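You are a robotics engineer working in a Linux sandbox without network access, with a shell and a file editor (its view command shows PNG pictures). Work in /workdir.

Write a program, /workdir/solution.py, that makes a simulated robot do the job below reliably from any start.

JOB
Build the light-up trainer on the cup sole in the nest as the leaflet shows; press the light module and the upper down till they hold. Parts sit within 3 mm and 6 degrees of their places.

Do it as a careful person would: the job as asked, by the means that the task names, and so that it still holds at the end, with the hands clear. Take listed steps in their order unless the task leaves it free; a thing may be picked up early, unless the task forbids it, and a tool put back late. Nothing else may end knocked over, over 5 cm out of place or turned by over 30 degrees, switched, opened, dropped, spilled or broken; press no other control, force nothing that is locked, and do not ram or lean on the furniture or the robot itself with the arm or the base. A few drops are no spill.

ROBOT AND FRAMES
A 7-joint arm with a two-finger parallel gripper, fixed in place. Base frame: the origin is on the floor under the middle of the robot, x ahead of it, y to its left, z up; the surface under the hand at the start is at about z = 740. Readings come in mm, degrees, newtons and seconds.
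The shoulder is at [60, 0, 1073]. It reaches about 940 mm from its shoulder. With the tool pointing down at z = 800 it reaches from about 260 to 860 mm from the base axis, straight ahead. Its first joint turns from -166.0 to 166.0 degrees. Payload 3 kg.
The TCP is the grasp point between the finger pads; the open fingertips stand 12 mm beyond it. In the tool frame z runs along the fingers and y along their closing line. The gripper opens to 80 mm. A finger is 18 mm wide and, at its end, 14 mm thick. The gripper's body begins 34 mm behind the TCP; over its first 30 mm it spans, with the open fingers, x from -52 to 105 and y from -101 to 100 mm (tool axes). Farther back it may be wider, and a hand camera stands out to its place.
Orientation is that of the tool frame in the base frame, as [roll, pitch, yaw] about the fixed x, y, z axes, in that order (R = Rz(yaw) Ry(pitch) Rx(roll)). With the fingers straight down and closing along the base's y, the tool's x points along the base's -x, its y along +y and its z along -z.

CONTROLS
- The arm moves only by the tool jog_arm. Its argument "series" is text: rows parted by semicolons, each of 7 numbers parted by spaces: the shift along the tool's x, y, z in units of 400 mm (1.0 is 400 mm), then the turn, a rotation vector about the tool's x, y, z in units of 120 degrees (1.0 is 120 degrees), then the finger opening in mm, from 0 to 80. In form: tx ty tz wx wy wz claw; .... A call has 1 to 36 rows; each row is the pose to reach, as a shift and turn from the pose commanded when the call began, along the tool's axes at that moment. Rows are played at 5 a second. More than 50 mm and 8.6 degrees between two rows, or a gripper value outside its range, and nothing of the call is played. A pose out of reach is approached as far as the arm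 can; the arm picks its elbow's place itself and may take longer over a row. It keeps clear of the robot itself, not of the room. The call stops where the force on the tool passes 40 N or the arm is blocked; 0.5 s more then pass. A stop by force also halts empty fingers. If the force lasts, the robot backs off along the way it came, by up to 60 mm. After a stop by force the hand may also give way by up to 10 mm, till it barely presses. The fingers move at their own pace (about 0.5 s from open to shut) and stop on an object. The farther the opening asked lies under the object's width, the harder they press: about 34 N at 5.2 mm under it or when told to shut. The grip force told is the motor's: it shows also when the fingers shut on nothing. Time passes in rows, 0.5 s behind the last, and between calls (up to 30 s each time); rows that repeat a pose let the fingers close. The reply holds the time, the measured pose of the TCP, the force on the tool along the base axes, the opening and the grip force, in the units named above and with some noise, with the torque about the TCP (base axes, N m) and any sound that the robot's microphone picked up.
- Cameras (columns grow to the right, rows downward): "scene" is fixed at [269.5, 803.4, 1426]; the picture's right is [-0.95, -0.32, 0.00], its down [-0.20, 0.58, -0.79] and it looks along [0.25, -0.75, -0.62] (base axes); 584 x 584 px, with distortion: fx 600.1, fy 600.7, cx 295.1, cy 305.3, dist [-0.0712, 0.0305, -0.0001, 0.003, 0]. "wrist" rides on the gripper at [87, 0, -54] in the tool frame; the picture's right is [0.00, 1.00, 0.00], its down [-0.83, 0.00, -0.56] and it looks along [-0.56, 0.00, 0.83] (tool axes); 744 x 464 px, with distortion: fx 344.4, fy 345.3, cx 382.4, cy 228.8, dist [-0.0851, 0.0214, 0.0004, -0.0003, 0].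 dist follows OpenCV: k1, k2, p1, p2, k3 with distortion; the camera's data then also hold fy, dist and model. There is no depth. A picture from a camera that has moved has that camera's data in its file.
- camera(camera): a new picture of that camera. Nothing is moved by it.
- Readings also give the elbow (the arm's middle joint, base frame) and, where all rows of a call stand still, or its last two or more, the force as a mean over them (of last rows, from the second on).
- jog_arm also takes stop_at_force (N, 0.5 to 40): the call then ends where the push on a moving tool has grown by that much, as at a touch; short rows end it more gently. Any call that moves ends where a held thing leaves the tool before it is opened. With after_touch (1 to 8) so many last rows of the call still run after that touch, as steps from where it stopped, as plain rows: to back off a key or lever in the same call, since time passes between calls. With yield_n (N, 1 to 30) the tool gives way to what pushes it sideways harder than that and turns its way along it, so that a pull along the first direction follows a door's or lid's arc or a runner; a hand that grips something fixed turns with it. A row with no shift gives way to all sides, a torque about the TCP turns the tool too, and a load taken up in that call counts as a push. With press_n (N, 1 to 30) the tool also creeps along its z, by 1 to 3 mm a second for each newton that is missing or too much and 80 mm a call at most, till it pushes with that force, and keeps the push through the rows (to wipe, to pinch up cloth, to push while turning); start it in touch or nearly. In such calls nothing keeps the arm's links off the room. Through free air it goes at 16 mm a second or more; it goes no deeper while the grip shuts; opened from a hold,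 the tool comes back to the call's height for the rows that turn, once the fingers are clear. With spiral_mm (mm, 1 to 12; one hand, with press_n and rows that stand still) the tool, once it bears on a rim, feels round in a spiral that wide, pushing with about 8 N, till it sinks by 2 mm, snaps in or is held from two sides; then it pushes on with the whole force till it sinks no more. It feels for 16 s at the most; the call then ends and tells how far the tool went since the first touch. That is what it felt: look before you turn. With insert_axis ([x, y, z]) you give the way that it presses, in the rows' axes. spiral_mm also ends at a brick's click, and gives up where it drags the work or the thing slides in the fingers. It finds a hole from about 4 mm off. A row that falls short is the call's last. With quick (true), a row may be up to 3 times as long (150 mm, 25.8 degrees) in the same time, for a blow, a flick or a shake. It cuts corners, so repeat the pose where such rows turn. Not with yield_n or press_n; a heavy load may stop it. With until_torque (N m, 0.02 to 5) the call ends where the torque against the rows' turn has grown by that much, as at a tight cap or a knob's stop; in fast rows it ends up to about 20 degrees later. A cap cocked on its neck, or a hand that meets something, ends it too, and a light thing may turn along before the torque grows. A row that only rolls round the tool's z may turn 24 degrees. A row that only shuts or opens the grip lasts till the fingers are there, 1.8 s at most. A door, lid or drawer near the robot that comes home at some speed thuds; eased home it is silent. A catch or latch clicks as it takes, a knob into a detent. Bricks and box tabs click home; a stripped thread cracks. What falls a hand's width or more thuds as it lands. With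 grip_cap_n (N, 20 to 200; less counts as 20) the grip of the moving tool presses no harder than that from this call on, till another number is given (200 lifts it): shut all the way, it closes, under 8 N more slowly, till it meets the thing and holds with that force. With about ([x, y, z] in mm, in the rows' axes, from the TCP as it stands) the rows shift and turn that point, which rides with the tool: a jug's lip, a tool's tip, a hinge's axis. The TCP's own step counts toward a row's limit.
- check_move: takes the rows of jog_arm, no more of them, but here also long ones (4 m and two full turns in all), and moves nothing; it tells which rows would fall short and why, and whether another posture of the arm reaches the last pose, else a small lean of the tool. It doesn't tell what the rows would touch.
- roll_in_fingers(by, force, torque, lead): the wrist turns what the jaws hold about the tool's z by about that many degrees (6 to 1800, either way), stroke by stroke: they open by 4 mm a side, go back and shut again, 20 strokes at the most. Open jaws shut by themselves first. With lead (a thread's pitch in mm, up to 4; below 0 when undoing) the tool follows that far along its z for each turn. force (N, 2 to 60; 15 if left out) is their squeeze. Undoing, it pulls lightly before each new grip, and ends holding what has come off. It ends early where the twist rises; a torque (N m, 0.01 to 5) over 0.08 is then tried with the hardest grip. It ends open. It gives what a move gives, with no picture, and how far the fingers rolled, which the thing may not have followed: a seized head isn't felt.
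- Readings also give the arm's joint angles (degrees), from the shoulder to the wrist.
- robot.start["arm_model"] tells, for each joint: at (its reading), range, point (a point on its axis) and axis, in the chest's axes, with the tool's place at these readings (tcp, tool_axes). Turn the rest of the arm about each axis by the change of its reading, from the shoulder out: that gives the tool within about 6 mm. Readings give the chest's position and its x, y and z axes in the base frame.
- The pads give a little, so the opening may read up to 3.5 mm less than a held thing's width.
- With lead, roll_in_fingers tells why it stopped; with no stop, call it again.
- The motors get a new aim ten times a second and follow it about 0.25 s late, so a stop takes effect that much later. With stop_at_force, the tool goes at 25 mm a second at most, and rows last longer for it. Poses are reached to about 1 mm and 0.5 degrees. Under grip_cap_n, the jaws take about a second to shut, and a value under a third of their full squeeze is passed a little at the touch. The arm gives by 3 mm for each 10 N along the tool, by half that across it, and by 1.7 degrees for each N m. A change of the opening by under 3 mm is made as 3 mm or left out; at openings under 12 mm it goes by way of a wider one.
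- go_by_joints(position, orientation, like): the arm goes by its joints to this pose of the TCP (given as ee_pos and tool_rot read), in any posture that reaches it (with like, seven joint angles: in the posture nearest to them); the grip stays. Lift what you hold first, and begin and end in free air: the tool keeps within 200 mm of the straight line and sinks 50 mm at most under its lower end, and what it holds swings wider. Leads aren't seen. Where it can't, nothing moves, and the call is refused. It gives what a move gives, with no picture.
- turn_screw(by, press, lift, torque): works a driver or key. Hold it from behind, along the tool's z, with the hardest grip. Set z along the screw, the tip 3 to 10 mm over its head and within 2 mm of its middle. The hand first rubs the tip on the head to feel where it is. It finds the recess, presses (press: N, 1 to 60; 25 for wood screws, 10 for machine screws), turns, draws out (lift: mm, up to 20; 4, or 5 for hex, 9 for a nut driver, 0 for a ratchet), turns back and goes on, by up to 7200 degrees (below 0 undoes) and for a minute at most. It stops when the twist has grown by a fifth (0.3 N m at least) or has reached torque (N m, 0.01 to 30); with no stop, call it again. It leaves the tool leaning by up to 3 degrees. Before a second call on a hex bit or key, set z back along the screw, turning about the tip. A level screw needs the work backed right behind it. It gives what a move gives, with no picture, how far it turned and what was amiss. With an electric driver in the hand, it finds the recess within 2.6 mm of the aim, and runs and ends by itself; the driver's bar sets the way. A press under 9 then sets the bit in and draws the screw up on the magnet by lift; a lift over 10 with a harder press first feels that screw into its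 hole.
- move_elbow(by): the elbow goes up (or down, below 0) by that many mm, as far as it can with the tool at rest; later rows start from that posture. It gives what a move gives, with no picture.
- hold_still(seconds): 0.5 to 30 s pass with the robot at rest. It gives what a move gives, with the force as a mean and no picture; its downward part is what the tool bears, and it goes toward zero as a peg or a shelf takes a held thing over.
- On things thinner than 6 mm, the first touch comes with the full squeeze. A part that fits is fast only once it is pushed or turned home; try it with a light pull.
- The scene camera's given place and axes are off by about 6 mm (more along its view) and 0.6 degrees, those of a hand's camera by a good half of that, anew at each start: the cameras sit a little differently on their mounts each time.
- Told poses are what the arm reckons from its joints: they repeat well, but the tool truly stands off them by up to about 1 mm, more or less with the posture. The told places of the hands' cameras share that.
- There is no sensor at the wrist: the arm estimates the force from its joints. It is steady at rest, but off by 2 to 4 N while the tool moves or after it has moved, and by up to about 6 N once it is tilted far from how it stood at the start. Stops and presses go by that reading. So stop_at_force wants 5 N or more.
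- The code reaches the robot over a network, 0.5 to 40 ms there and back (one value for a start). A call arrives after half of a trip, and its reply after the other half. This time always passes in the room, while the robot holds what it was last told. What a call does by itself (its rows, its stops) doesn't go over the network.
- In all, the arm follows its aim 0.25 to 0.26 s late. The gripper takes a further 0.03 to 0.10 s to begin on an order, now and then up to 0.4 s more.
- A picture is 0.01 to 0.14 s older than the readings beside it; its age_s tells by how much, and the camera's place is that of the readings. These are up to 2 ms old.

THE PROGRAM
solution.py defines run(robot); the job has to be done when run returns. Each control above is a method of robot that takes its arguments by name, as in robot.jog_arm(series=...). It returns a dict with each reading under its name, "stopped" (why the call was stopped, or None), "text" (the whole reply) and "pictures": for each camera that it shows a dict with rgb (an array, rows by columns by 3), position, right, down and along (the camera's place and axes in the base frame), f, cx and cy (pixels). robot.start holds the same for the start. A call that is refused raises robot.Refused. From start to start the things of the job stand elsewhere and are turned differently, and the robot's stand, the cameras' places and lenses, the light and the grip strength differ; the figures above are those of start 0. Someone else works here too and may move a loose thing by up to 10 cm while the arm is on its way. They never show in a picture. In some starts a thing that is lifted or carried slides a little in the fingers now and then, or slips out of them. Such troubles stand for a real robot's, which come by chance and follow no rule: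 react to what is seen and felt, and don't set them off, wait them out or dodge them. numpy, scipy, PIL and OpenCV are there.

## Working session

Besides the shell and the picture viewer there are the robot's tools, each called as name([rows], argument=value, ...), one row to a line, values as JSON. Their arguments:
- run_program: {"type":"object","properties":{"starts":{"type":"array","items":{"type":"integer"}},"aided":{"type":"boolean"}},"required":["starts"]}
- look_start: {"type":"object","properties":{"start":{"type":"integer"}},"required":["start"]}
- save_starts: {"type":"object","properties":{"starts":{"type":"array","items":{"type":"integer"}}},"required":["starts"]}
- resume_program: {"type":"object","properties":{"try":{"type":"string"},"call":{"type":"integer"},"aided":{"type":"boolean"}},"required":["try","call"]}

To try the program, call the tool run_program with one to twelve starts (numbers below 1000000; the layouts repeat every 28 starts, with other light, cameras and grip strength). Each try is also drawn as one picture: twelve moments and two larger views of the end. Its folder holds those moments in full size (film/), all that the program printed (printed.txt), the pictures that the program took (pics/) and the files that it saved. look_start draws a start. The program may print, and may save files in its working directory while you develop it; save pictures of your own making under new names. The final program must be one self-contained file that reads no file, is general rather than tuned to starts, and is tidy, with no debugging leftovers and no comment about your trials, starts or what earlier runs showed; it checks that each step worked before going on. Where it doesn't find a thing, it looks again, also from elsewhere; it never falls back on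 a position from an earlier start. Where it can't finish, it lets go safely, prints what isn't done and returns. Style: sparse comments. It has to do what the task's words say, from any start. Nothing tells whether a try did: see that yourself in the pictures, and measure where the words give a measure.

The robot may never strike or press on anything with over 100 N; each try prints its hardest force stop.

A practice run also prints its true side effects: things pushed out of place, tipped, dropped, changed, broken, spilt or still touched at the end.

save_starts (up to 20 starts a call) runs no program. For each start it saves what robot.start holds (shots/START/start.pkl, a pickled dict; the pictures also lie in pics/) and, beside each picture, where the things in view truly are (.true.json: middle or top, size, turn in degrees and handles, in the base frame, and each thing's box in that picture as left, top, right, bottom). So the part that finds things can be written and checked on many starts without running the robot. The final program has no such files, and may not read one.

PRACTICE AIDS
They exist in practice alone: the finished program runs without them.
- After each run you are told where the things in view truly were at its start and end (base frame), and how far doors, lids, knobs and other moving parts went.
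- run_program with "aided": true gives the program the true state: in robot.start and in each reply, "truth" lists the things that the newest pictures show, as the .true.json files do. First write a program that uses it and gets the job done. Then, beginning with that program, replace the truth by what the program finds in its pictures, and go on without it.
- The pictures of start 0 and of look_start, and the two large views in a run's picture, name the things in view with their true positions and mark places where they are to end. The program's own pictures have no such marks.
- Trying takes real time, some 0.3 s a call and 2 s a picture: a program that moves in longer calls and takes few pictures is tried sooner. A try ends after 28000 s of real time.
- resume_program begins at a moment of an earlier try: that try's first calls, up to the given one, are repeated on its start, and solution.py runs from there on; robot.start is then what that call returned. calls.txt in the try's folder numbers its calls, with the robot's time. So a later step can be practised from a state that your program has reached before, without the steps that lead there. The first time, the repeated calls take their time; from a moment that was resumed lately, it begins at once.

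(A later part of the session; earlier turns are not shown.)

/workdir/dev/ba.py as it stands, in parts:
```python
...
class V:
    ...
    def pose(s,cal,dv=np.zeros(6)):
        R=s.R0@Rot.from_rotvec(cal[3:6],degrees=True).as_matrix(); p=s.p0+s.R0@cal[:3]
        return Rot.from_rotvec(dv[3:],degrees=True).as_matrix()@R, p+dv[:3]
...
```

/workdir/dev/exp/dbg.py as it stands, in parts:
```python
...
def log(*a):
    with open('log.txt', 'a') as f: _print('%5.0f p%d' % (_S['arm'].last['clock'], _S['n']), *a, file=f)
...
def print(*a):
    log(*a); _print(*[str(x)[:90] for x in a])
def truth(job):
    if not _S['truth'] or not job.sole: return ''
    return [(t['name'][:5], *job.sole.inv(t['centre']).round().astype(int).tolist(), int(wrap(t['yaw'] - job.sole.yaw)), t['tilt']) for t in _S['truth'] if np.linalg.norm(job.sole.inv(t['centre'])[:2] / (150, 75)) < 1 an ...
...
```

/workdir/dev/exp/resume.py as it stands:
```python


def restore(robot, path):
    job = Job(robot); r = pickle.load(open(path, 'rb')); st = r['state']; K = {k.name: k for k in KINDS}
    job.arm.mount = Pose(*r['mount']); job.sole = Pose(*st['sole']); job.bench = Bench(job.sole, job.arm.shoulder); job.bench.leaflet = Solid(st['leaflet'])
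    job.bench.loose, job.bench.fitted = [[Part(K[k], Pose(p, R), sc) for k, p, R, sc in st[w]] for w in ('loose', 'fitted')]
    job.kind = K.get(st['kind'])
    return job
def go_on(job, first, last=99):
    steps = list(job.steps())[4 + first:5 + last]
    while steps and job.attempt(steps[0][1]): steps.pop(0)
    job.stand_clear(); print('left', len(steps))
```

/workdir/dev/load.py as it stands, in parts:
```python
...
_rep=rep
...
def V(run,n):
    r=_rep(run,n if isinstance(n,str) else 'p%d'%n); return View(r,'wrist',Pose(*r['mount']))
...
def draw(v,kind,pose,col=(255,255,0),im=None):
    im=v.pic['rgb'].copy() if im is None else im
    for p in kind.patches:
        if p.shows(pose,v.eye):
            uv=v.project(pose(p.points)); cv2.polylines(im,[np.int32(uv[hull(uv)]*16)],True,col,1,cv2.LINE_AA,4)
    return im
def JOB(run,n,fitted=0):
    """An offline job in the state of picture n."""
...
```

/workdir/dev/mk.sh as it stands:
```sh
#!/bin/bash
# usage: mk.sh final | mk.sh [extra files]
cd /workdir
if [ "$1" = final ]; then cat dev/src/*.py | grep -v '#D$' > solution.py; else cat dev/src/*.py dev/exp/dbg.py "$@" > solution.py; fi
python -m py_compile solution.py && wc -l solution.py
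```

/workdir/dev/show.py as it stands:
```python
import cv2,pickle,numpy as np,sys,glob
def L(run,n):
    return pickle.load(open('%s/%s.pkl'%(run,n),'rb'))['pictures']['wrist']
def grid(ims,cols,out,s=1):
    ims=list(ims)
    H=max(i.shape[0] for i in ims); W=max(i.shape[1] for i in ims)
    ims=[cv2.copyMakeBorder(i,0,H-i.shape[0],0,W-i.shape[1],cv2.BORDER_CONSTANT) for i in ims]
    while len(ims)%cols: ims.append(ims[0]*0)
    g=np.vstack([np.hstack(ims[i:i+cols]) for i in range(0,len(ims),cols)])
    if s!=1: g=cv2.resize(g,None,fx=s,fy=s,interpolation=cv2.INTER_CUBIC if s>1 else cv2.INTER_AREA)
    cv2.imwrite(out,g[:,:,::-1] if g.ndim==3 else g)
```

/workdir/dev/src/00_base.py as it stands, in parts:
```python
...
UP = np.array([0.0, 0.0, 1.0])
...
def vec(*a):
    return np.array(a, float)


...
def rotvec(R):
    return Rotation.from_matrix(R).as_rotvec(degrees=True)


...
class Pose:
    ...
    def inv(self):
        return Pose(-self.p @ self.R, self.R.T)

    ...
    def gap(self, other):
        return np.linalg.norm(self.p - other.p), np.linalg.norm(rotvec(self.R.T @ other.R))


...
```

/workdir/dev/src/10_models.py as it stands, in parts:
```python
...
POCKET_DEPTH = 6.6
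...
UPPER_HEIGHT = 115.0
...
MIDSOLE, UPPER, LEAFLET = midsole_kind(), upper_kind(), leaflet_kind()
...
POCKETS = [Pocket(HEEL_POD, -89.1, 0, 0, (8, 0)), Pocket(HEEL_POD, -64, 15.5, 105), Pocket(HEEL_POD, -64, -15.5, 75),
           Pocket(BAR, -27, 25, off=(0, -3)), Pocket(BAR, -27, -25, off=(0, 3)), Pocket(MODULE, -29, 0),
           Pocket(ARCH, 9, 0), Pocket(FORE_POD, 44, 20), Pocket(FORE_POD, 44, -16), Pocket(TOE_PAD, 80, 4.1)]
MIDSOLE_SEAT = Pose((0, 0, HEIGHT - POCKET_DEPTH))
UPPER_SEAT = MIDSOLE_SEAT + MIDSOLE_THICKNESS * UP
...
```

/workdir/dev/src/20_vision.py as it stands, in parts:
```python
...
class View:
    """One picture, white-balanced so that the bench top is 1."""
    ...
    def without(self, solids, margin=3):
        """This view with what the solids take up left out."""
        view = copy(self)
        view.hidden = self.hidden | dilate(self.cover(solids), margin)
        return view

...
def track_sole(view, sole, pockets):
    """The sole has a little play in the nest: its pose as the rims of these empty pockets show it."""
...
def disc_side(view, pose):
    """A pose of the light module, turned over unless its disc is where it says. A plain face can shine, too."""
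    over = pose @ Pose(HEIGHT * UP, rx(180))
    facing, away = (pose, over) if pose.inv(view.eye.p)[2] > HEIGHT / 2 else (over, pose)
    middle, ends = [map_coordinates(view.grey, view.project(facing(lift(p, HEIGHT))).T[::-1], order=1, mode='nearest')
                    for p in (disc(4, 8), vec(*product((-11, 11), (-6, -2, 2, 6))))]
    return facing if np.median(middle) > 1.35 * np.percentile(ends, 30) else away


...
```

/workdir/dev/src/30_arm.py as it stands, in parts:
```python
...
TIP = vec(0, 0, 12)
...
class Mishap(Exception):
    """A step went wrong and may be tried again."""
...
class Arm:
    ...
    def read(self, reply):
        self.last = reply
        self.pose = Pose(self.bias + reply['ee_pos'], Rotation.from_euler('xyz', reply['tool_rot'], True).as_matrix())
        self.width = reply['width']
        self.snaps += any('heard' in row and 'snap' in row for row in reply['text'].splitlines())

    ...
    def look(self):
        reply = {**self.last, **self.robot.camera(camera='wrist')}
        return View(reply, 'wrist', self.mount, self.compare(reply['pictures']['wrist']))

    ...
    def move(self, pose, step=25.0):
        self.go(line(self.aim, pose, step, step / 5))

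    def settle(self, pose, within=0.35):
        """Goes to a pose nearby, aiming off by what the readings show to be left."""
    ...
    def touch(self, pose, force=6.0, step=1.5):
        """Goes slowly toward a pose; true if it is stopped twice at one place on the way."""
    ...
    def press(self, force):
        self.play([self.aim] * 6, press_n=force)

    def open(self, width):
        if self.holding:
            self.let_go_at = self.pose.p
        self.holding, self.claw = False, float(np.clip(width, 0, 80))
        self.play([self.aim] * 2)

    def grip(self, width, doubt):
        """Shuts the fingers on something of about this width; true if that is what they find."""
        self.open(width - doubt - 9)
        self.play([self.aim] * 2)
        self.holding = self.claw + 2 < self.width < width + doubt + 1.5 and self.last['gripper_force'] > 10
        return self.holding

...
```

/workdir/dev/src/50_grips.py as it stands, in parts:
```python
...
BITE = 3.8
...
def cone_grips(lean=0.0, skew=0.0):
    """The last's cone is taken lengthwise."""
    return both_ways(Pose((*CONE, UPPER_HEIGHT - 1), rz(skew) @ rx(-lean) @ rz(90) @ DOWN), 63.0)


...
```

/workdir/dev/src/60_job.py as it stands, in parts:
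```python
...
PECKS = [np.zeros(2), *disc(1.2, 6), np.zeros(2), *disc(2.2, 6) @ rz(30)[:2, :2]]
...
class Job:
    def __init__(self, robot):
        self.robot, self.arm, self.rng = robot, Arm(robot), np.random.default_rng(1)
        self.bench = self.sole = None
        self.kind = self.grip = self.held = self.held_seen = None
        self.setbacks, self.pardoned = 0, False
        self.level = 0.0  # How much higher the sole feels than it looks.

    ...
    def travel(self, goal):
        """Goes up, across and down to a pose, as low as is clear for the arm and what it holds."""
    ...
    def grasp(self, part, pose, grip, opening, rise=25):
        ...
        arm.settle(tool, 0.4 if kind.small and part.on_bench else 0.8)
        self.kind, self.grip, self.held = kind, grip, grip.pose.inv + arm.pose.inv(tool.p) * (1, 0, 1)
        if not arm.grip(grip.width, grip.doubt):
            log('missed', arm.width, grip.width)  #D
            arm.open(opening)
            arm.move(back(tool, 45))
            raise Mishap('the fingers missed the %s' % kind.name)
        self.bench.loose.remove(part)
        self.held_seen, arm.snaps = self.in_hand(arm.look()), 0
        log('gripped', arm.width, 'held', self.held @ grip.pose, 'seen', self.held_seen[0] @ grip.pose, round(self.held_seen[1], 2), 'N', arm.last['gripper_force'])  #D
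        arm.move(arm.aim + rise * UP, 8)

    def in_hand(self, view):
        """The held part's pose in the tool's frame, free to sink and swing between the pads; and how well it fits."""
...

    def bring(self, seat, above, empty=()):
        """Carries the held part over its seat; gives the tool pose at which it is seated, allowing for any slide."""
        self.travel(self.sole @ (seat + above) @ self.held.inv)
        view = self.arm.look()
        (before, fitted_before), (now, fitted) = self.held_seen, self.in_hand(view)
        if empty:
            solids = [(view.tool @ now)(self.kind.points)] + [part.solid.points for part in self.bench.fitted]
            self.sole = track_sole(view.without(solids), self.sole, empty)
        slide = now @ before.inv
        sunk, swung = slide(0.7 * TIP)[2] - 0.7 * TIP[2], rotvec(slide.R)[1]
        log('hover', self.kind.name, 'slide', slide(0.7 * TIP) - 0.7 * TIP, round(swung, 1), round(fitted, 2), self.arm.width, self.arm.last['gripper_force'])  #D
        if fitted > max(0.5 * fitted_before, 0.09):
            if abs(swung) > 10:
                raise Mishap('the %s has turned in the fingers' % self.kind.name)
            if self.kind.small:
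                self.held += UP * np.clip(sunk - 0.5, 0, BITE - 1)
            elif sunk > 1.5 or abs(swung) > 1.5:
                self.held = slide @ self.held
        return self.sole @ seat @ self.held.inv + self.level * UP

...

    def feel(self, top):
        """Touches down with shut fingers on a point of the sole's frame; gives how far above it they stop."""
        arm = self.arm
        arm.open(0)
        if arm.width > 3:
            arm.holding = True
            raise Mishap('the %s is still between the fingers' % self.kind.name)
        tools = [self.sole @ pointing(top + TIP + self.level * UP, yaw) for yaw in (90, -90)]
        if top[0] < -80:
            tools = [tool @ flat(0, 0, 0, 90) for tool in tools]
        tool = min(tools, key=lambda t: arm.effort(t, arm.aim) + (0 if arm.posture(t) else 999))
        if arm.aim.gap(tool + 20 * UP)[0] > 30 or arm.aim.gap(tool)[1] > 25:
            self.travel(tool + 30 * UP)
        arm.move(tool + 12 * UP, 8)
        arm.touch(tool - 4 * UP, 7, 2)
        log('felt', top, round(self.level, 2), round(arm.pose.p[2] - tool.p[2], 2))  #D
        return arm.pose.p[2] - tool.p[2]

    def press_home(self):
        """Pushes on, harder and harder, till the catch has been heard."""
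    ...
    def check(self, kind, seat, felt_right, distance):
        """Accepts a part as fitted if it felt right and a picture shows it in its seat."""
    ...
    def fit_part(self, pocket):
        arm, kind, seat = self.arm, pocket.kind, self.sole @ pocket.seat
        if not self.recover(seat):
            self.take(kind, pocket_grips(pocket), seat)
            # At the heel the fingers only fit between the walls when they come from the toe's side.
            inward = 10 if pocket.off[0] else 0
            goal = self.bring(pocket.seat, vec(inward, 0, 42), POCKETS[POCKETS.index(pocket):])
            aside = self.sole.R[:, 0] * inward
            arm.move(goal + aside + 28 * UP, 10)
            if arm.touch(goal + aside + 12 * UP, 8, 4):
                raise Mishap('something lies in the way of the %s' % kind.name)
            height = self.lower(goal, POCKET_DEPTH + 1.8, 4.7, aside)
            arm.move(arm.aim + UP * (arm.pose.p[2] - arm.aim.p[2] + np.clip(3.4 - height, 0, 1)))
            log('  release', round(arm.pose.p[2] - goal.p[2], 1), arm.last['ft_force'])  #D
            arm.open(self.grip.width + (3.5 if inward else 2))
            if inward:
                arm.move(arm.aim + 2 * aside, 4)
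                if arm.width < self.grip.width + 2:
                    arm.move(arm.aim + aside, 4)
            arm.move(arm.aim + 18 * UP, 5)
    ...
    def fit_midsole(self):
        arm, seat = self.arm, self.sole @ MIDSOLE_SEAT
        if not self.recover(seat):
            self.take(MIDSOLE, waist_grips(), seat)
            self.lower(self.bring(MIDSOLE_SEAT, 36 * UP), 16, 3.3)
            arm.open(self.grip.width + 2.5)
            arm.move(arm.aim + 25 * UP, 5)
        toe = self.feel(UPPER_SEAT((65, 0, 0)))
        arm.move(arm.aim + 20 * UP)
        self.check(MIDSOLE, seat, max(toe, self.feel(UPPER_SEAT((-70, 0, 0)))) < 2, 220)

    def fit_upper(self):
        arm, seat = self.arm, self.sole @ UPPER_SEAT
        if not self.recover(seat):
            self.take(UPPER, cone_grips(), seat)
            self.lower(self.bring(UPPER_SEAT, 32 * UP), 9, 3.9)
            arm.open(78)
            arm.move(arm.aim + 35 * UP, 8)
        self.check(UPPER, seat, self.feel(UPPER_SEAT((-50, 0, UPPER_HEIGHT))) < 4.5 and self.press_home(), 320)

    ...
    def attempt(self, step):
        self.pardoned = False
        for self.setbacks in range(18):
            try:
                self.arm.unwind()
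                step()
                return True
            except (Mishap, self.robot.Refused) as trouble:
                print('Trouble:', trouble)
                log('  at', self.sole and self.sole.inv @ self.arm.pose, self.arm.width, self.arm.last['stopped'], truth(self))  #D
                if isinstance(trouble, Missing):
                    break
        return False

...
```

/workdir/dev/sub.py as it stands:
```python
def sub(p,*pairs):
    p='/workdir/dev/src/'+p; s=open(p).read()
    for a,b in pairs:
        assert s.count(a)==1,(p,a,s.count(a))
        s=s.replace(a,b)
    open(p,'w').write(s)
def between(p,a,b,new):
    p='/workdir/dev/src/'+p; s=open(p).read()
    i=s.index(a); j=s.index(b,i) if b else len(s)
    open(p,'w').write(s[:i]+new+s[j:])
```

```bash
cd /workdir && cat > /tmp/e.py <<'EOF'
exec(open('/workdir/dev/sub.py').read())
between('60_job.py','    def bring(self','    def feel(self','''    def tool_for(self, seat):
        return self.sole @ seat @ self.held.inv + self.level * UP

    def allow_for_slide(self, view):
        """Compares the held part with how it looked when it was gripped."""
        (held, before, fitted_before), (now, fitted) = self.gripped, self.in_hand(view)
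        slide = now @ before.inv
        sunk, swung = slide(0.7 * TIP)[2] - 0.7 * TIP[2], rotvec(slide.R)[1]
        log('hover', self.kind.name, 'slide', slide(0.7 * TIP) - 0.7 * TIP, round(swung, 1), round(fitted, 2), self.arm.width, self.arm.last['gripper_force'])  #D
        if fitted > max(0.5 * fitted_before, 0.09):
            if abs(swung) > 10:
                raise Mishap('the %s has turned in the fingers' % self.kind.name)
            if self.kind.small:
                self.held = held + UP * np.clip(sunk - 0.5, 0, BITE - 1)
            elif sunk > 1.5 or abs(swung) > 1.5:
                self.held = slide @ held

    def bring(self, seat, above, empty=()):
        """Carries the held part over its seat, and takes a new look at both."""
        self.travel(self.sole @ (seat + above) @ self.held.inv)
        view = self.arm.look()
        self.allow_for_slide(view)
        if empty:
            solids = [(view.tool @ self.held)(self.kind.points)] + [part.solid.points for part in self.bench.fitted]
            self.sole = track_sole(view.without(solids), self.sole, empty)

    def lower(self, seat, start, deep_enough, way_out=0.0):
        """Lowers the held part from `start` over its seat, feeling round while it is on an edge; gives its height."""
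        arm = self.arm
        for k, peck in enumerate(PECKS):
            if k in (1, 7) and not self.kind.small:
                self.allow_for_slide(arm.look())
            goal = self.tool_for(seat)
            arm.settle(goal + self.sole.R @ np.r_[peck, start])
            arm.touch(arm.aim - (start + 2) * UP)
            log('lower', peck.round(1), self.sole.R.T @ (arm.pose.p - goal.p), 'tip', self.sole.inv(arm.pose(TIP))[2].round(2))  #D
            if 2.3 < arm.pose.p[2] - goal.p[2] < deep_enough + 2.5:
                arm.press(8)
                log('  pressed', self.sole.R.T @ (arm.pose.p - goal.p), 'tip', self.sole.inv(arm.pose(TIP))[2].round(2))  #D
            height = arm.pose.p[2] - goal.p[2]
            if height < deep_enough:
                return height
            arm.move(arm.pose + max(start - height, 1) * UP, 3)
        arm.move(goal + way_out + (start + 4) * UP, 4)
        raise Mishap('the %s does not go in' % self.kind.name)

''')
sub('60_job.py',
('self.kind = self.grip = self.held = self.held_seen = None','self.kind = self.grip = self.held = self.gripped = None'),
('self.held_seen, arm.snaps = self.in_hand(arm.look()), 0','self.gripped, arm.snaps = (self.held, *self.in_hand(arm.look())), 0'),
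("self.held_seen[0] @ grip.pose, round(self.held_seen[1], 2)","self.gripped[1] @ grip.pose, round(self.gripped[2], 2)"),
('''            goal = self.bring(pocket.seat, vec(inward, 0, 42), POCKETS[POCKETS.index(pocket):])
            aside = self.sole.R[:, 0] * inward
''','''            self.bring(pocket.seat, vec(inward, 0, 42), POCKETS[POCKETS.index(pocket):])
            goal, aside = self.tool_for(pocket.seat), self.sole.R[:, 0] * inward
'''),
('self.lower(goal, POCKET_DEPTH + 1.8, 4.7, aside)','self.lower(pocket.seat, POCKET_DEPTH + 1.8, 4.7, aside)'),
('''            self.lower(self.bring(MIDSOLE_SEAT, 36 * UP), 16, 3.3)
''','''            self.bring(MIDSOLE_SEAT, 36 * UP)
            self.lower(MIDSOLE_SEAT, 16, 3.3)
'''),
('''            self.lower(self.bring(UPPER_SEAT, 32 * UP), 9, 3.9)
''','''            self.bring(UPPER_SEAT, 32 * UP)
            self.lower(UPPER_SEAT, 9, 3.9)
'''))
EOF
python /tmp/e.py; grep -n held_seen dev/src/*.py dev/exp/*.py
cat > dev/exp/x.py <<'EOF'
def run(robot):
    job = restore(robot, '/workdir/runs/061_start505/p98.pkl'); arm = job.arm
    r = pickle.load(open('/workdir/runs/061_start505/p97.pkl', 'rb'))
    T = Pose(r['ee_pos'], Rotation.from_euler('xyz', r['tool_rot'], True).as_matrix())
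    job.grip = min(cone_grips(), key=lambda g: (job.sole @ UPPER_SEAT @ g.pose).gap(arm.pose)[1]); job.kind = UPPER
    job.held = job.grip.pose.inv; job.level = -0.47
    arm.claw = 54.0; arm.holding = True
    job.gripped = (job.held, *job.in_hand(View(r, 'wrist', arm.mount)))
    job.lower(UPPER_SEAT, 9, 3.9)
    arm.open(78); arm.move(arm.aim + 35 * UP, 8)
    job.check(UPPER, job.sole @ UPPER_SEAT, job.feel(UPPER_SEAT((-50, 0, UPPER_HEIGHT))) < 4.5 and job.press_home(), 320)
EOF
dev/mk.sh dev/exp/resume.py dev/exp/x.py
```

```text
1940 solution.py
```

resume_program(try="061_start505", call=593, aided=true)

```text
start 505: the program ran to its end; ended at 894 s after 18 calls; force stops 0; side effects: none; picture: runs/063_start505/film.png
truly, at the start (base frame, mm): heel pod middle [584.0, 587.0, 747.0], turned -174.0 degrees; heel pod middle [597.0, 372.0, 747.0], turned 144.0 degrees; heel pod middle [431.0, 391.0, 747.0], turned -7.0 degrees; forefoot pod middle [477.0, 623.0, 747.0], turned -59.0 degrees; forefoot pod middle [640.0, 293.0, 747.0], turned 76.0 degrees; light bar middle [409.0, 345.0, 747.0], turned 162.0 degrees; light bar middle [597.0, 158.0, 747.0], turned -170.0 degrees; arch support middle [652.0, 508.0, 747.0], turned -173.0 degrees; toe pad middle [746.0, 433.0, 748.0], turned 11.0 degrees; midsole middle [235.0, 435.0, 744.0], turned 156.0 degrees; light module middle [516.0, 289.0, 747.0], turned -69.0 degrees; lasted upper middle [299.0, 783.0, 774.0], turned 159.0 degrees
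truly, at the end (base frame, mm): lasted upper middle [469.0, 465.0, 836.0], turned -45.0 degrees; cup sole middle [470.0, 465.0, 766.0], turned -45.0 degrees; leaflet middle [692.0, 692.0, 873.0], turned -45.0 degrees
```

```bash
cd /workdir && cat runs/063_start505/log.txt | cut -c1-160
```

```text
  878 p0 lower [0. 0.] [-0.32 -0.03  1.53] tip 119.46
  887 p0 felt [-50.    0.  131.4] -0.47 2.53
  889 p0 press 12 [-50.19   0.96 133.37] 0
  890 p0 press 22 [-50.36   1.54 132.07] 1
  894 p1 sits lasted upper (0.5 -0.4 0.0 | 0.0 0.0 0.2) 0.83 0.93 [('laste', 1, 0, 74, 0, 0), ('cup s', 1, 1, 4, 0, 0)]
```

```bash
cd /workdir && python - <<'EOF'
s=open('dev/exp/x.py').read()
s=s.replace("    job.lower(UPPER_SEAT, 9, 3.9)\n","    log('start', job.sole.inv @ arm.pose, job.sole.inv @ job.tool_for(UPPER_SEAT)); v = arm.look(); log(truth(job), job.gripped[1] @ job.grip.pose, job.in_hand(v)[0] @ job.grip.pose, job.in_hand(v)[1])\n    job.lower(UPPER_SEAT, 9, 3.9)\n")
open('dev/exp/x.py','w').write(s)
EOF
dev/mk.sh dev/exp/resume.py dev/exp/x.py; head -5 runs/063_start505/calls.txt
```

```text
1941 solution.py
1 4.2 s jog_arm
2 4.3 s camera
3 8.7 s jog_arm
4 8.7 s camera
5 11.7 s jog_arm
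```

resume_program(try="061_start505", call=587, aided=true)

```text
start 505: the program ran to its end; ended at 885 s after 16 calls; force stops 0; side effects: none; picture: runs/064_start505/film.png
truly, at the start (base frame, mm): heel pod middle [584.0, 587.0, 747.0], turned -174.0 degrees; heel pod middle [597.0, 372.0, 747.0], turned 144.0 degrees; heel pod middle [431.0, 391.0, 747.0], turned -7.0 degrees; forefoot pod middle [477.0, 623.0, 747.0], turned -59.0 degrees; forefoot pod middle [640.0, 293.0, 747.0], turned 76.0 degrees; light bar middle [409.0, 345.0, 747.0], turned 162.0 degrees; light bar middle [597.0, 158.0, 747.0], turned -170.0 degrees; arch support middle [652.0, 508.0, 747.0], turned -173.0 degrees; toe pad middle [746.0, 433.0, 748.0], turned 11.0 degrees; midsole middle [235.0, 435.0, 744.0], turned 156.0 degrees; light module middle [516.0, 289.0, 747.0], turned -69.0 degrees; lasted upper middle [299.0, 783.0, 774.0], turned 159.0 degrees
truly, at the end (base frame, mm): lasted upper middle [469.0, 465.0, 836.0], turned -45.0 degrees; cup sole middle [470.0, 465.0, 766.0], turned -45.0 degrees; leaflet middle [692.0, 692.0, 873.0], turned -45.0 degrees
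```

```bash
cd /workdir && cat runs/064_start505/log.txt | cut -c1-220
```

```text
  862 p0 start (-64.1 0.9 160.9 | 179.8 -0.2 -89.7) (-64.0 0.0 129.9 | -180.0 0.0 -90.0)
  862 p1 [('laste', -1, 1, 105, 0, 0), ('cup s', 1, 0, 4, 0, 0)] (-0.2 0.0 -0.8 | 0.0 1.2 -0.0) (-0.1 0.0 -0.6 | 0.0 1.0 0.0) 0.410958904109589
  867 p1 lower [0. 0.] [0.47 0.14 1.64] tip 119.57
  877 p1 felt [-50.    0.  131.4] -0.47 2.64
  879 p1 press 12 [-50.8    1.5  133.37] 0
  881 p1 press 22 [-50.45   1.57 132.17] 1
  885 p2 sits lasted upper (0.7 -0.5 0.0 | 0.0 0.0 0.0) 0.81 0.93 [('laste', 1, 0, 74, 0, 0), ('cup s', 1, 1, 4, 0, 0)]
```

```bash
cd /workdir && cat > /tmp/o.py <<'EOF'
exec(open('/workdir/dev/load.py').read())
ims=[]
j=JOB('61:505',98); j.kind=UPPER; j.grip=min(cone_grips(), key=lambda g: (j.sole @ UPPER_SEAT @ g.pose).gap(j.arm.pose)[1]); j.held=j.grip.pose.inv
for run,n in (('61:505',98),('62:505',1)):
    r=_rep(run,'p%d'%n); v=V(run,n); p,s=j.in_hand(v); print(p@j.grip.pose,s,[(t['name'],t['centre'],t['tilt']) for t in r['truth'] if 'upper' in t['name']],r['ee_pos'])
    ims.append(draw(v,UPPER,v.tool@p))
grid(ims,2,'dev/a.png')
EOF
python /tmp/o.py
```

```text
(-0.2 0.0 -0.8 | 0.0 1.1 0.0) 0.4132420091324201 [('lasted upper', [469.0, 467.0, 867.0], 0)] [424.5, 512.4, 922.7]
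(-0.3 0.0 6.4 | 0.0 1.8 0.0) 0.5288888888888889 [('lasted upper', [470.0, 467.0, 837.0], 1)] [424.7, 512.7, 899.7]
```

View /workdir/dev/a.png

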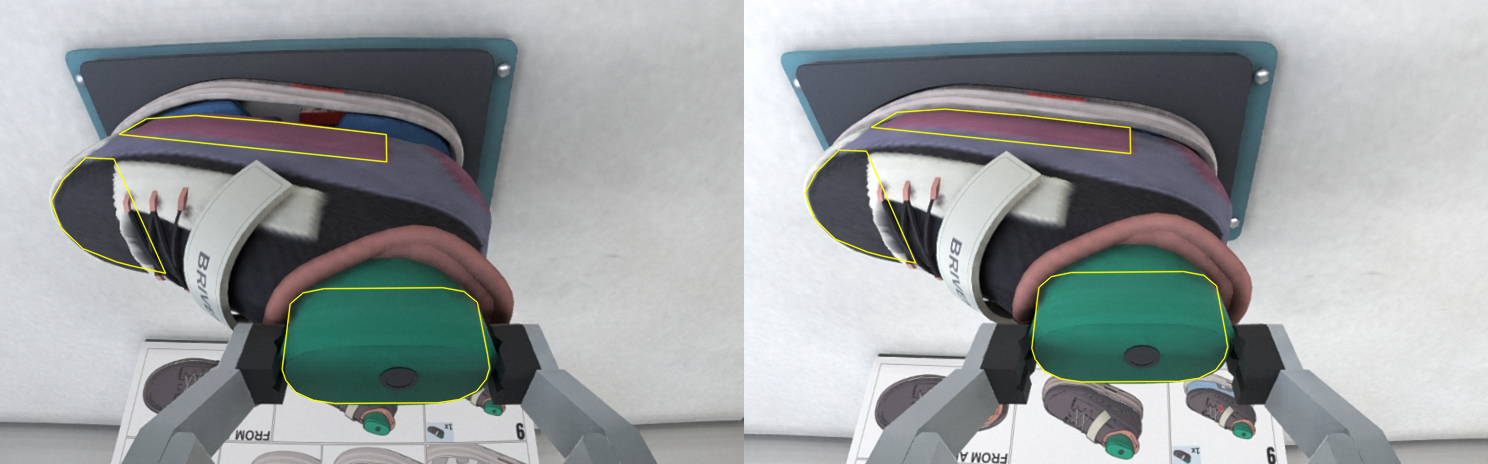

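```bash
cd /workdir && python - <<'EOF'
s=open('dev/exp/x.py').read()
s=s.replace("    job.lower(UPPER_SEAT, 9, 3.9)\n","    job.held = job.held - 7 * UP; job.gripped = (job.held, job.gripped[1] - 7 * UP, job.gripped[2])\n    job.lower(UPPER_SEAT, 9, 3.9)\n")
open('dev/exp/x.py','w').write(s)
EOF
dev/mk.sh dev/exp/resume.py dev/exp/x.py
```

```text
1942 solution.py
```

resume_program(try="061_start505", call=587, aided=true)

```text
start 505: the program ran to its end; ended at 891 s after 23 calls; force stops 0; side effects: none; picture: runs/065_start505/film.png
truly, at the start (base frame, mm): heel pod middle [584.0, 587.0, 747.0], turned -174.0 degrees; heel pod middle [597.0, 372.0, 747.0], turned 144.0 degrees; heel pod middle [431.0, 391.0, 747.0], turned -7.0 degrees; forefoot pod middle [477.0, 623.0, 747.0], turned -59.0 degrees; forefoot pod middle [640.0, 293.0, 747.0], turned 76.0 degrees; light bar middle [409.0, 345.0, 747.0], turned 162.0 degrees; light bar middle [597.0, 158.0, 747.0], turned -170.0 degrees; arch support middle [652.0, 508.0, 747.0], turned -173.0 degrees; toe pad middle [746.0, 433.0, 748.0], turned 11.0 degrees; midsole middle [235.0, 435.0, 744.0], turned 156.0 degrees; light module middle [516.0, 289.0, 747.0], turned -69.0 degrees; lasted upper middle [299.0, 783.0, 774.0], turned 159.0 degrees
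truly, at the end (base frame, mm): lasted upper middle [470.0, 465.0, 836.0], turned -46.0 degrees; cup sole middle [470.0, 465.0, 766.0], turned -45.0 degrees; leaflet middle [692.0, 692.0, 873.0], turned -45.0 degrees
```

```bash
cd /workdir && cat runs/065_start505/log.txt | cut -c1-160; dev/mk.sh
```

```text
  862 p0 start (-64.1 0.9 160.9 | 179.8 -0.2 -89.7) (-64.0 0.0 129.9 | -180.0 0.0 -90.0)
  862 p1 [('laste', -1, 1, 105, 0, 0), ('cup s', 1, 0, 4, 0, 0)] (-0.2 0.0 -0.8 | 0.0 1.2 -0.0) (-0.1 0.0 -0.6 | 0.0 1.0 0.0) 0.410958904109589
  865 p1 lower [0. 0.] [-0.17 -0.08  8.84] tip 119.77
  866 p2 hover lasted upper slide [-0.15 -0.    7.08] -0.0 0.51 60.9 30.0
  875 p2 lower [1.2 0. ] [1.12 0.33 1.23] tip 119.25
  884 p2 felt [-50.    0.  131.4] -0.47 2.82
  886 p2 press 12 [-50.28   1.3  133.55] 0
  887 p2 press 22 [-50.42   1.77 131.85] 1
  891 p3 sits lasted upper (1.2 -0.5 0.0 | 0.0 0.0 -0.1) 0.82 0.93 [('laste', 1, 1, 74, 0, 0), ('cup s', 1, 1, 4, 0, 0)]
1917 solution.py
```

run_program(starts=[512,513,514,515,516,517,518,519,520,521,522,523], aided=true)

```text
start 512: the program ran to its end; ended at 840 s after 559 calls; force stops 0; side effects: none; picture: runs/066_start512/film.png
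truly, at the start (base frame, mm): heel pod middle [704.0, -218.0, 747.0], turned -78.0 degrees; heel pod middle [736.0, -116.0, 747.0], turned -48.0 degrees; heel pod middle [830.0, -250.0, 747.0], turned -150.0 degrees; forefoot pod middle [467.0, 4.0, 747.0], turned -2.0 degrees; forefoot pod middle [548.0, -21.0, 747.0], turned 159.0 degrees; light bar middle [500.0, -189.0, 747.0], turned 157.0 degrees; light bar middle [811.0, 187.0, 747.0], turned 172.0 degrees; arch support middle [616.0, 43.0, 747.0], turned 81.0 degrees; toe pad middle [857.0, 162.0, 748.0], turned 169.0 degrees; midsole middle [497.0, 298.0, 744.0], turned -25.0 degrees; light module middle [669.0, -82.0, 747.0], turned 53.0 degrees; lasted upper middle [815.0, 393.0, 774.0], turned 72.0 degrees; cup sole middle [711.0, 97.0, 766.0], turned -90.0 degrees
truly, at the end (base frame, mm): lasted upper middle [711.0, 98.0, 836.0], turned -90.0 degrees; cup sole middle [711.0, 97.0, 766.0], turned -90.0 degrees; leaflet middle [1020.0, 132.0, 873.0], turned -92.0 degrees
The trainer is built.

start 513: the program ran to its end; ended at 908 s after 637 calls; force stops 0; side effects: none; picture: runs/066_start513/film.png
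truly, at the start (base frame, mm): heel pod middle [619.0, 45.0, 747.0], turned -65.0 degrees; heel pod middle [627.0, -72.0, 747.0], turned -149.0 degrees; heel pod middle [608.0, -344.0, 747.0], turned -4.0 degrees; forefoot pod middle [539.0, -275.0, 747.0], turned 35.0 degrees; forefoot pod middle [859.0, -116.0, 747.0], turned 109.0 degrees; light bar middle [810.0, -181.0, 747.0], turned -8.0 degrees; light bar middle [573.0, -190.0, 747.0], turned -11.0 degrees; arch support middle [703.0, -265.0, 747.0], turned 164.0 degrees; toe pad middle [767.0, -240.0, 748.0], turned 131.0 degrees; midsole middle [552.0, 220.0, 744.0], turned -7.0 degrees; light module middle [770.0, -314.0, 747.0], turned 56.0 degrees; lasted upper middle [790.0, 247.0, 774.0], turned -97.0 degrees
truly, at the end (base frame, mm): lasted upper middle [711.0, -3.0, 836.0], turned -90.0 degrees; cup sole middle [711.0, -3.0, 766.0], turned -90.0 degrees; leaflet middle [1018.0, 55.0, 873.0], turned -87.0 degrees
Trouble: the light bar is not where it was seen
Trouble: the arch support does not sit right
The trainer is built.

start 514: the program ran to its end; ended at 701 s after 495 calls; force stops 0; side effects: none; picture: runs/066_start514/film.png
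truly, at the start (base frame, mm): heel pod middle [699.0, -81.0, 747.0], turned -63.0 degrees; heel pod middle [436.0, 140.0, 747.0], turned -46.0 degrees; heel pod middle [626.0, -226.0, 747.0], turned -38.0 degrees; forefoot pod middle [502.0, 67.0, 747.0], turned -161.0 degrees; forefoot pod middle [443.0, -99.0, 747.0], turned 96.0 degrees; light bar middle [706.0, -137.0, 747.0], turned 32.0 degrees; light bar middle [559.0, -81.0, 747.0], turned -73.0 degrees; arch support middle [703.0, -21.0, 747.0], turned -77.0 degrees; toe pad middle [642.0, -137.0, 748.0], turned -169.0 degrees; midsole middle [454.0, 307.0, 744.0], turned -4.0 degrees; light module middle [515.0, -265.0, 747.0], turned -163.0 degrees; lasted upper middle [716.0, 415.0, 774.0], turned -95.0 degrees; cup sole middle [611.0, 97.0, 766.0], turned -90.0 degrees
truly, at the end (base frame, mm): lasted upper middle [611.0, 97.0, 836.0], turned -90.0 degrees; cup sole middle [611.0, 96.0, 766.0], turned -90.0 degrees; leaflet middle [917.0, 58.0, 873.0], turned -86.0 degrees
The trainer is built.

start 515: the program ran to its end; ended at 691 s after 489 calls; force stops 0; side effects: none; picture: runs/066_start515/film.png
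truly, at the start (base frame, mm): heel pod middle [720.0, 134.0, 747.0], turned 16.0 degrees; heel pod middle [494.0, 317.0, 747.0], turned -148.0 degrees; heel pod middle [618.0, 500.0, 747.0], turned -136.0 degrees; forefoot pod middle [681.0, 219.0, 747.0], turned -99.0 degrees; forefoot pod middle [556.0, 43.0, 747.0], turned -151.0 degrees; light bar middle [508.0, 206.0, 747.0], turned 135.0 degrees; light bar middle [429.0, 386.0, 747.0], turned 146.0 degrees; arch support middle [709.0, 431.0, 747.0], turned -14.0 degrees; toe pad middle [710.0, 352.0, 748.0], turned 40.0 degrees; midsole middle [198.0, 476.0, 744.0], turned 82.0 degrees; light module middle [643.0, 277.0, 747.0], turned 8.0 degrees; lasted upper middle [413.0, 684.0, 774.0], turned 120.0 degrees; cup sole middle [505.0, 429.0, 766.0], turned -45.0 degrees
truly, at the end (base frame, mm): lasted upper middle [505.0, 430.0, 836.0], turned -45.0 degrees; cup sole middle [505.0, 430.0, 766.0], turned -45.0 degrees; leaflet middle [727.0, 657.0, 873.0], turned -45.0 degrees
Trouble: the heel pod is not where it was seen
The trainer is built.

start 516: the program ran to its end; ended at 861 s after 574 calls; force stops 0; side effects: none; picture: runs/066_start516/film.png
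truly, at the start (base frame, mm): heel pod middle [724.0, 400.0, 747.0], turned -161.0 degrees; heel pod middle [542.0, 322.0, 747.0], turned 105.0 degrees; heel pod middle [844.0, 252.0, 747.0], turned -118.0 degrees; forefoot pod middle [577.0, 564.0, 747.0], turned 104.0 degrees; forefoot pod middle [586.0, 95.0, 747.0], turned -163.0 degrees; light bar middle [686.0, 276.0, 747.0], turned -78.0 degrees; light bar middle [781.0, 354.0, 747.0], turned 25.0 degrees; arch support middle [899.0, 276.0, 747.0], turned -83.0 degrees; toe pad middle [657.0, 490.0, 748.0], turned -42.0 degrees; midsole middle [288.0, 610.0, 744.0], turned 152.0 degrees; light module middle [583.0, 238.0, 747.0], turned -110.0 degrees; lasted upper middle [391.0, 809.0, 774.0], turned 37.0 degrees
truly, at the end (base frame, mm): lasted upper middle [540.0, 465.0, 836.0], turned -45.0 degrees; cup sole middle [541.0, 465.0, 766.0], turned -45.0 degrees; leaflet middle [757.0, 652.0, 873.0], turned -46.0 degrees
Trouble: the heel pod is not where it was seen
The trainer is built.

start 517: the program ran to its end; ended at 909 s after 596 calls; force stops 0; side effects: none; picture: runs/066_start517/film.png
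truly, at the start (base frame, mm): heel pod middle [635.0, 557.0, 747.0], turned -25.0 degrees; heel pod middle [375.0, 383.0, 747.0], turned -47.0 degrees; heel pod middle [734.0, 472.0, 747.0], turned 85.0 degrees; forefoot pod middle [359.0, 444.0, 747.0], turned -53.0 degrees; forefoot pod middle [553.0, 139.0, 747.0], turned -98.0 degrees; light bar middle [544.0, 528.0, 747.0], turned 152.0 degrees; light bar middle [648.0, 439.0, 747.0], turned 77.0 degrees; arch support middle [725.0, 328.0, 747.0], turned 45.0 degrees; toe pad middle [497.0, 566.0, 748.0], turned 164.0 degrees; midsole middle [94.0, 751.0, 744.0], turned -47.0 degrees; light module middle [622.0, 360.0, 747.0], turned 66.0 degrees; lasted upper middle [273.0, 803.0, 774.0], turned -30.0 degrees; cup sole middle [399.0, 535.0, 766.0], turned -45.0 degrees
truly, at the end (base frame, mm): lasted upper middle [398.0, 536.0, 836.0], turned -45.0 degrees; cup sole middle [398.0, 536.0, 766.0], turned -45.0 degrees; leaflet middle [621.0, 760.0, 873.0], turned -45.0 degrees
Trouble: the part left the fingers
Trouble: the part left the fingers
Trouble: the part left the fingers
The trainer is built.

start 518: the program ran to its end; ended at 826 s after 558 calls; force stops 0; side effects: none; picture: runs/066_start518/film.png
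truly, at the start (base frame, mm): heel pod middle [691.0, 559.0, 747.0], turned -30.0 degrees; heel pod middle [575.0, 235.0, 747.0], turned -90.0 degrees; heel pod middle [475.0, 628.0, 747.0], turned 138.0 degrees; forefoot pod middle [140.0, 652.0, 747.0], turned -81.0 degrees; forefoot pod middle [615.0, 409.0, 747.0], turned -18.0 degrees; light bar middle [464.0, 676.0, 747.0], turned -31.0 degrees; light bar middle [625.0, 357.0, 747.0], turned -77.0 degrees; arch support middle [449.0, 355.0, 747.0], turned 37.0 degrees; toe pad middle [586.0, 560.0, 748.0], turned 97.0 degrees; midsole middle [-5.0, 684.0, 744.0], turned 12.0 degrees; light module middle [299.0, 381.0, 747.0], turned 115.0 degrees; lasted upper middle [165.0, 875.0, 774.0], turned 144.0 degrees; cup sole middle [328.0, 606.0, 766.0], turned -45.0 degrees
truly, at the end (base frame, mm): lasted upper middle [327.0, 607.0, 836.0], turned -45.0 degrees; cup sole middle [328.0, 606.0, 766.0], turned -45.0 degrees; leaflet middle [493.0, 840.0, 873.0], turned -49.0 degrees
Trouble: the part left the fingers
The trainer is built.

start 519: the program ran to its end; ended at 864 s after 587 calls; force stops 0; side effects: none; picture: runs/066_start519/film.png
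truly, at the start (base frame, mm): heel pod middle [332.0, 533.0, 747.0], turned -163.0 degrees; heel pod middle [885.0, 294.0, 747.0], turned -24.0 degrees; heel pod middle [766.0, 385.0, 747.0], turned 166.0 degrees; forefoot pod middle [297.0, 440.0, 747.0], turned -38.0 degrees; forefoot pod middle [519.0, 544.0, 747.0], turned -74.0 degrees; light bar middle [643.0, 232.0, 747.0], turned 39.0 degrees; light bar middle [597.0, 271.0, 747.0], turned 69.0 degrees; arch support middle [818.0, 315.0, 747.0], turned -174.0 degrees; toe pad middle [737.0, 267.0, 748.0], turned 36.0 degrees; midsole middle [147.0, 486.0, 744.0], turned 98.0 degrees; light module middle [643.0, 41.0, 747.0], turned 25.0 degrees; lasted upper middle [321.0, 787.0, 774.0], turned 49.0 degrees; cup sole middle [505.0, 429.0, 766.0], turned -45.0 degrees
truly, at the end (base frame, mm): lasted upper middle [505.0, 430.0, 836.0], turned -45.0 degrees; cup sole middle [505.0, 430.0, 766.0], turned -45.0 degrees; leaflet middle [712.0, 662.0, 873.0], turned -42.0 degrees
Trouble: the heel pod is not where it was seen
The trainer is built.

start 520: the program ran to its end; ended at 723 s after 506 calls; force stops 0; side effects: none; picture: runs/066_start520/film.png
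truly, at the start (base frame, mm): heel pod middle [612.0, 440.0, 747.0], turned 96.0 degrees; heel pod middle [625.0, 238.0, 747.0], turned 139.0 degrees; heel pod middle [595.0, 362.0, 747.0], turned 112.0 degrees; forefoot pod middle [623.0, 542.0, 747.0], turned -116.0 degrees; forefoot pod middle [546.0, 145.0, 747.0], turned -65.0 degrees; light bar middle [464.0, 625.0, 747.0], turned -42.0 degrees; light bar middle [416.0, 392.0, 747.0], turned -2.0 degrees; arch support middle [644.0, 305.0, 747.0], turned -55.0 degrees; toe pad middle [746.0, 96.0, 748.0], turned -40.0 degrees; midsole middle [203.0, 524.0, 744.0], turned -31.0 degrees; light module middle [705.0, 384.0, 747.0], turned -22.0 degrees; lasted upper middle [347.0, 837.0, 774.0], turned -167.0 degrees
truly, at the end (base frame, mm): lasted upper middle [470.0, 465.0, 836.0], turned -45.0 degrees; cup sole middle [470.0, 465.0, 766.0], turned -45.0 degrees; leaflet middle [706.0, 663.0, 873.0], turned -44.0 degrees
The trainer is built.

start 521: the program ran to its end; ended at 715 s after 494 calls; force stops 0; side effects: none; picture: runs/066_start521/film.png
truly, at the start (base frame, mm): heel pod middle [495.0, 660.0, 747.0], turned 136.0 degrees; heel pod middle [319.0, 543.0, 747.0], turned 121.0 degrees; heel pod middle [554.0, 465.0, 747.0], turned -132.0 degrees; forefoot pod middle [462.0, 724.0, 747.0], turned -173.0 degrees; forefoot pod middle [600.0, 262.0, 747.0], turned 84.0 degrees; light bar middle [207.0, 536.0, 747.0], turned -91.0 degrees; light bar middle [566.0, 565.0, 747.0], turned -179.0 degrees; arch support middle [732.0, 320.0, 747.0], turned 110.0 degrees; toe pad middle [425.0, 406.0, 748.0], turned 148.0 degrees; midsole middle [62.0, 679.0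, 744.0], turned -82.0 degrees; light module middle [501.0, 277.0, 747.0], turned -86.0 degrees; lasted upper middle [306.0, 794.0, 774.0], turned 6.0 degrees; cup sole middle [399.0, 606.0, 766.0], turned -45.0 degrees
truly, at the end (base frame, mm): lasted upper middle [399.0, 607.0, 836.0], turned -45.0 degrees; cup sole middle [399.0, 606.0, 766.0], turned -45.0 degrees; leaflet middle [623.0, 828.0, 873.0], turned -44.0 degrees
The trainer is built.

start 522: the program ran to its end; ended at 749 s after 509 calls; force stops 0; side effects: none; picture: runs/066_start522/film.png
truly, at the start (base frame, mm): heel pod middle [791.0, -394.0, 747.0], turned -51.0 degrees; heel pod middle [743.0, -14.0, 747.0], turned -66.0 degrees; heel pod middle [729.0, -94.0, 747.0], turned -48.0 degrees; forefoot pod middle [677.0, -284.0, 747.0], turned 65.0 degrees; forefoot pod middle [536.0, -234.0, 747.0], turned -7.0 degrees; light bar middle [644.0, -192.0, 747.0], turned 162.0 degrees; light bar middle [768.0, -295.0, 747.0], turned -69.0 degrees; arch support middle [548.0, -468.0, 747.0], turned 66.0 degrees; toe pad middle [656.0, -392.0, 748.0], turned 5.0 degrees; midsole middle [510.0, 276.0, 744.0], turned 42.0 degrees; light module middle [347.0, -158.0, 747.0], turned 40.0 degrees; lasted upper middle [739.0, 372.0, 774.0], turned -125.0 degrees; cup sole middle [611.0, -3.0, 766.0], turned -90.0 degrees
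truly, at the end (base frame, mm): lasted upper middle [611.0, -3.0, 836.0], turned -90.0 degrees; cup sole middle [611.0, -3.0, 766.0], turned -90.0 degrees; leaflet middle [927.0, -16.0, 873.0], turned -89.0 degrees
The trainer is built.

start 523: the program ran to its end; ended at 838 s after 554 calls; force stops 0; side effects: none; picture: runs/066_start523/film.png
truly, at the start (base frame, mm): heel pod middle [505.0, -28.0, 747.0], turned -51.0 degrees; heel pod middle [681.0, -244.0, 747.0], turned 142.0 degrees; heel pod middle [344.0, -97.0, 747.0], turned 57.0 degrees; forefoot pod middle [629.0, -71.0, 747.0], turned -92.0 degrees; forefoot pod middle [709.0, -1.0, 747.0], turned -35.0 degrees; light bar middle [582.0, -200.0, 747.0], turned -150.0 degrees; light bar middle [543.0, -116.0, 747.0], turned -150.0 degrees; arch support middle [708.0, 99.0, 747.0], turned 10.0 degrees; toe pad middle [758.0, -205.0, 748.0], turned 33.0 degrees; midsole middle [445.0, 323.0, 744.0], turned -20.0 degrees; light module middle [816.0, -168.0, 747.0], turned 10.0 degrees; lasted upper middle [787.0, 445.0, 774.0], turned 84.0 degrees; cup sole middle [611.0, 97.0, 766.0], turned -90.0 degrees
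truly, at the end (base frame, mm): lasted upper middle [611.0, 97.0, 836.0], turned -90.0 degrees; cup sole middle [611.0, 97.0, 766.0], turned -90.0 degrees; leaflet middle [919.0, 96.0, 873.0], turned -93.0 degrees
The trainer is built.
```

```bash
cd /workdir && grep -B12 -A14 'Trouble: the arch support does not' runs/066_start513/log.txt | grep -v 'strays\|survey' | cut -c1-200; python dev/verify.py 066 | tail -14 | cut -c1-200
```

```text
  406 p55 track [ 0.79 -0.1  -0.01] 127 0.13
  416 p55 lower [0. 0.] [-0.03  0.02  6.42] tip 10.3
  417 p55   pressed [-0.63 -0.29  5.32] tip 9.21
  428 p55 lower [1.2 0. ] [-0.13 -0.19  5.52] tip 9.4
  429 p55   pressed [-0.23 -0.29  5.12] tip 9.0
  438 p55 lower [0.6 1. ] [0.85 1.23 5.32] tip 9.2
  440 p55   pressed [0.44 1.52 4.12] tip 8.0
  440 p55   release 4.6 [-0.8, 1.6, 3.1]
  450 p55 felt [9.  0.  8.4] -0.13 3.93
  458 p55   circled [10.23  0.05 12.1 ] [0.4, -0.3, 2.7]
  465 p55 felt [9.  0.  8.4] -0.13 3.93
  468 p56 sits arch support (0.0 2.2 0.0 | 0.0 0.0 -1.5) 0.89 1.0 [('arch ', 9, 3, 5, 0, 8), ('cup s', 1, 0, 5, 0, 0)]
  468 p56 Trouble: the arch support does not sit right
  468 p56   at (0.1 -27.8 104.3 | 179.8 -25.9 89.9) 0.0 None [('arch ', 9, 3, 5, 0, 8), ('cup s', 1, 0, 5, 0, 0)]
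  484 p59 search arch support ((16.3 2.7 6.6 | -81.9 68.2 98.7), array([8.76, 2.53, 6.99]), False) [('arch ', 9, 3, 5, 0, 8), ('cup s', 1, 0, 5, 0, 0)]
  484 p59 shift arch support [ -1. 659. 784. 181.   0.   0.] [ -2. 494. 772.   2.  -0.  -0.] (8.7 8.5 23.0 | 180.0 -0.0 90.9) 11
  494 p60 last look arch support (-0.5 1.1 -0.4 | -0.9 -0.4 0.1) [1.   1.   0.35] opening 27.4
  501 p61 gripped 16.8 held (-0.1 0.0 -0.3 | 0.0 0.0 0.0) seen (0.2 0.0 -1.6 | -0.0 -1.6 -0.0) 0.58 N 37.5
  523 p62 examine arch support [((560.1 -19.3 740.0 | 0.0 0.0 79.7), 0.87)]
  525 p63 last look arch support (0.0 -0.0 0.0 | 0.0 0.0 0.1) [0.99 1.   0.82] opening 34.0
  534 p64 gripped 16.9 held (0.1 0.0 0.1 | 0.0 0.0 0.0) seen (-0.0 -0.0 -0.4 | 0.0 0.9 0.0) 0.4 N 28.2
  539 p65 hover arch support slide [-0.   -0.    0.29] -0.2 0.45 16.9 27.4
  539 p65 track [-0.31  0.98 -0.05] 125 0.11
  550 p65 lower [0. 0.] [ 0.33  0.51 -0.08] tip 4.48
  551 p65   release 0.5 [-0.7, -2.0, 0.4]
  559 p65 felt [9.  0.  8.4] -0.13 -0.19
512 score 6.4 off [0.5 0.1 0.3 1.2 0.3 0.8 0.8 0.2 0.4 0.1] yaw [-0.5  0.6  1.5 -0.6  0.2] midsole 0.86
513 score 7.9 off [0.2 0.2 0.4 7.1 0.3 4.  0.7 0.6 0.3 1.1] yaw [  4.6   0.2 -12.6  -0.1  -7.3] midsole 0.98
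514 score 9.6 off [0.2 0.3 0.2 0.1 0.2 0.4 0.1 0.1 0.1 2. ] yaw [-2.1  1.   0.1  0.7 -2.6] midsole 1.00
515 score 8.5 off [0.2 0.3 0.4 0.  0.1 0.5 0.4 0.3 0.3 0.5] yaw [-0.9  0.4  0.4  0.2 -2.9] midsole 1.00
516 score 9.0 off [0.4 0.1 0.4 0.3 0.2 0.3 0.4 0.8 0.6 0.4] yaw [-0.1  2.3  0.7 -0.5  3.8] midsole 0.99
517 score 8.2 off [0.1 0.2 0.1 0.1 0.3 0.4 0.1 0.5 0.1 0.3] yaw [-1.4  0.7  0.1  0.1  0. ] midsole 0.96
518 score 6.9 off [0.1 0.1 0.1 7.6 4.2 0.2 0.3 0.5 0.1 0.4] yaw [0.4 0.5 0.7 0.8 3.2] midsole 1.00
519 score 9.3 off [0.1 0.4 0.  2.4 0.1 0.3 0.6 0.7 0.5 0.5] yaw [ 7.5 -0.2  0.3 -0.5  0.4] midsole 1.00
520 score 7.8 off [0.4 0.3 0.2 0.3 5.9 0.4 0.6 0.5 0.3 0.2] yaw [-1.4  0.   0.2  0.4  1.4] midsole 0.96
521 score 8.8 off [0.2 0.3 0.6 0.1 0.1 0.4 1.5 0.7 0.8 0.8] yaw [ 0.5  0.7 -0.4 -0.1 -4.9] midsole 1.00
522 score 8.8 off [0.1 0.1 0.1 2.7 0.3 0.6 0.2 0.8 0.3 0.6] yaw [-0.6  0.8  0.9  0.1 -4.2] midsole 0.99
523 score 9.2 off [0.2 0.2 0.4 0.4 0.2 0.3 0.4 0.5 0.6 0.6] yaw [ 1.3  0.1 -0.2  0.1  1.4] midsole 1.00
```

```bash
cd /workdir && cat > /tmp/e.py <<'EOF'
exec(open('/workdir/dev/sub.py').read())
sub('60_job.py',("            except (Mishap, self.robot.Refused) as trouble:","            except (Mishap, self.robot.Refused, np.linalg.LinAlgError) as trouble:"))
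sub('20_vision.py',('''    """A pose of the light module, turned over unless its disc is where it says. A plain face can shine, too."""''',
'''    """A pose of the light module, turned over where needed: only the disc is paler than the face around it."""'''))
EOF
python /tmp/e.py; dev/mk.sh final; python dev/lint.py; awk 'length>120' solution.py; grep -n 'log(\|truth\|#D\|pickle\|open(\|print(' solution.py | grep -v 'arm.open\|self.open\|def open'; python -c "import ast;ast.parse(open('solution.py').read())"; python -c "import solution" && cp solution.py dev/final_v2.py; md5sum solution.py; grep -n '#' solution.py | grep -v -- '-----'
```

```text
1846 solution.py
unused def run
1820:                print('Trouble:', trouble)
1846:        print('Not done: ' + ', '.join(name for name, _ in steps) if steps else 'The trainer is built.')
3d3fe1fc16ffafa4fd53014cb98a0ae2  solution.py
177:# The sole's frame: x to the toe, z up, origin on the floor inside the cup.
178:# Each part's frame has its origin under its middle and lies like the sole's once it is fitted.
191:# Colours: a range of hue and the least saturation.
773:    # A part's foot is lost in shadow, so it seems a little high.
819:GIVE = 0.35  # mm for each newton along the tool
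899:    # Kinematics
933:                # The wrist turns over where a hand that leans sideways comes into line with the forearm.
959:    # Motion
1046:# Its frame: origin on the top under the sole, x along the bench, y away from the robot.
1191:        # The upper's weight turns it a little further in the fingers.
1257:        self.level = 0.0  # How much higher the sole feels than it looks.
1259:    # Getting about
1303:    # Finding things
1445:    # Handling
1732:    # The leaflet's steps
1754:            # At the heel the fingers only fit between the walls when they come from the toe's side.
1772:            # A part that is cocked on its pocket's rim drops in when it is rubbed.
```

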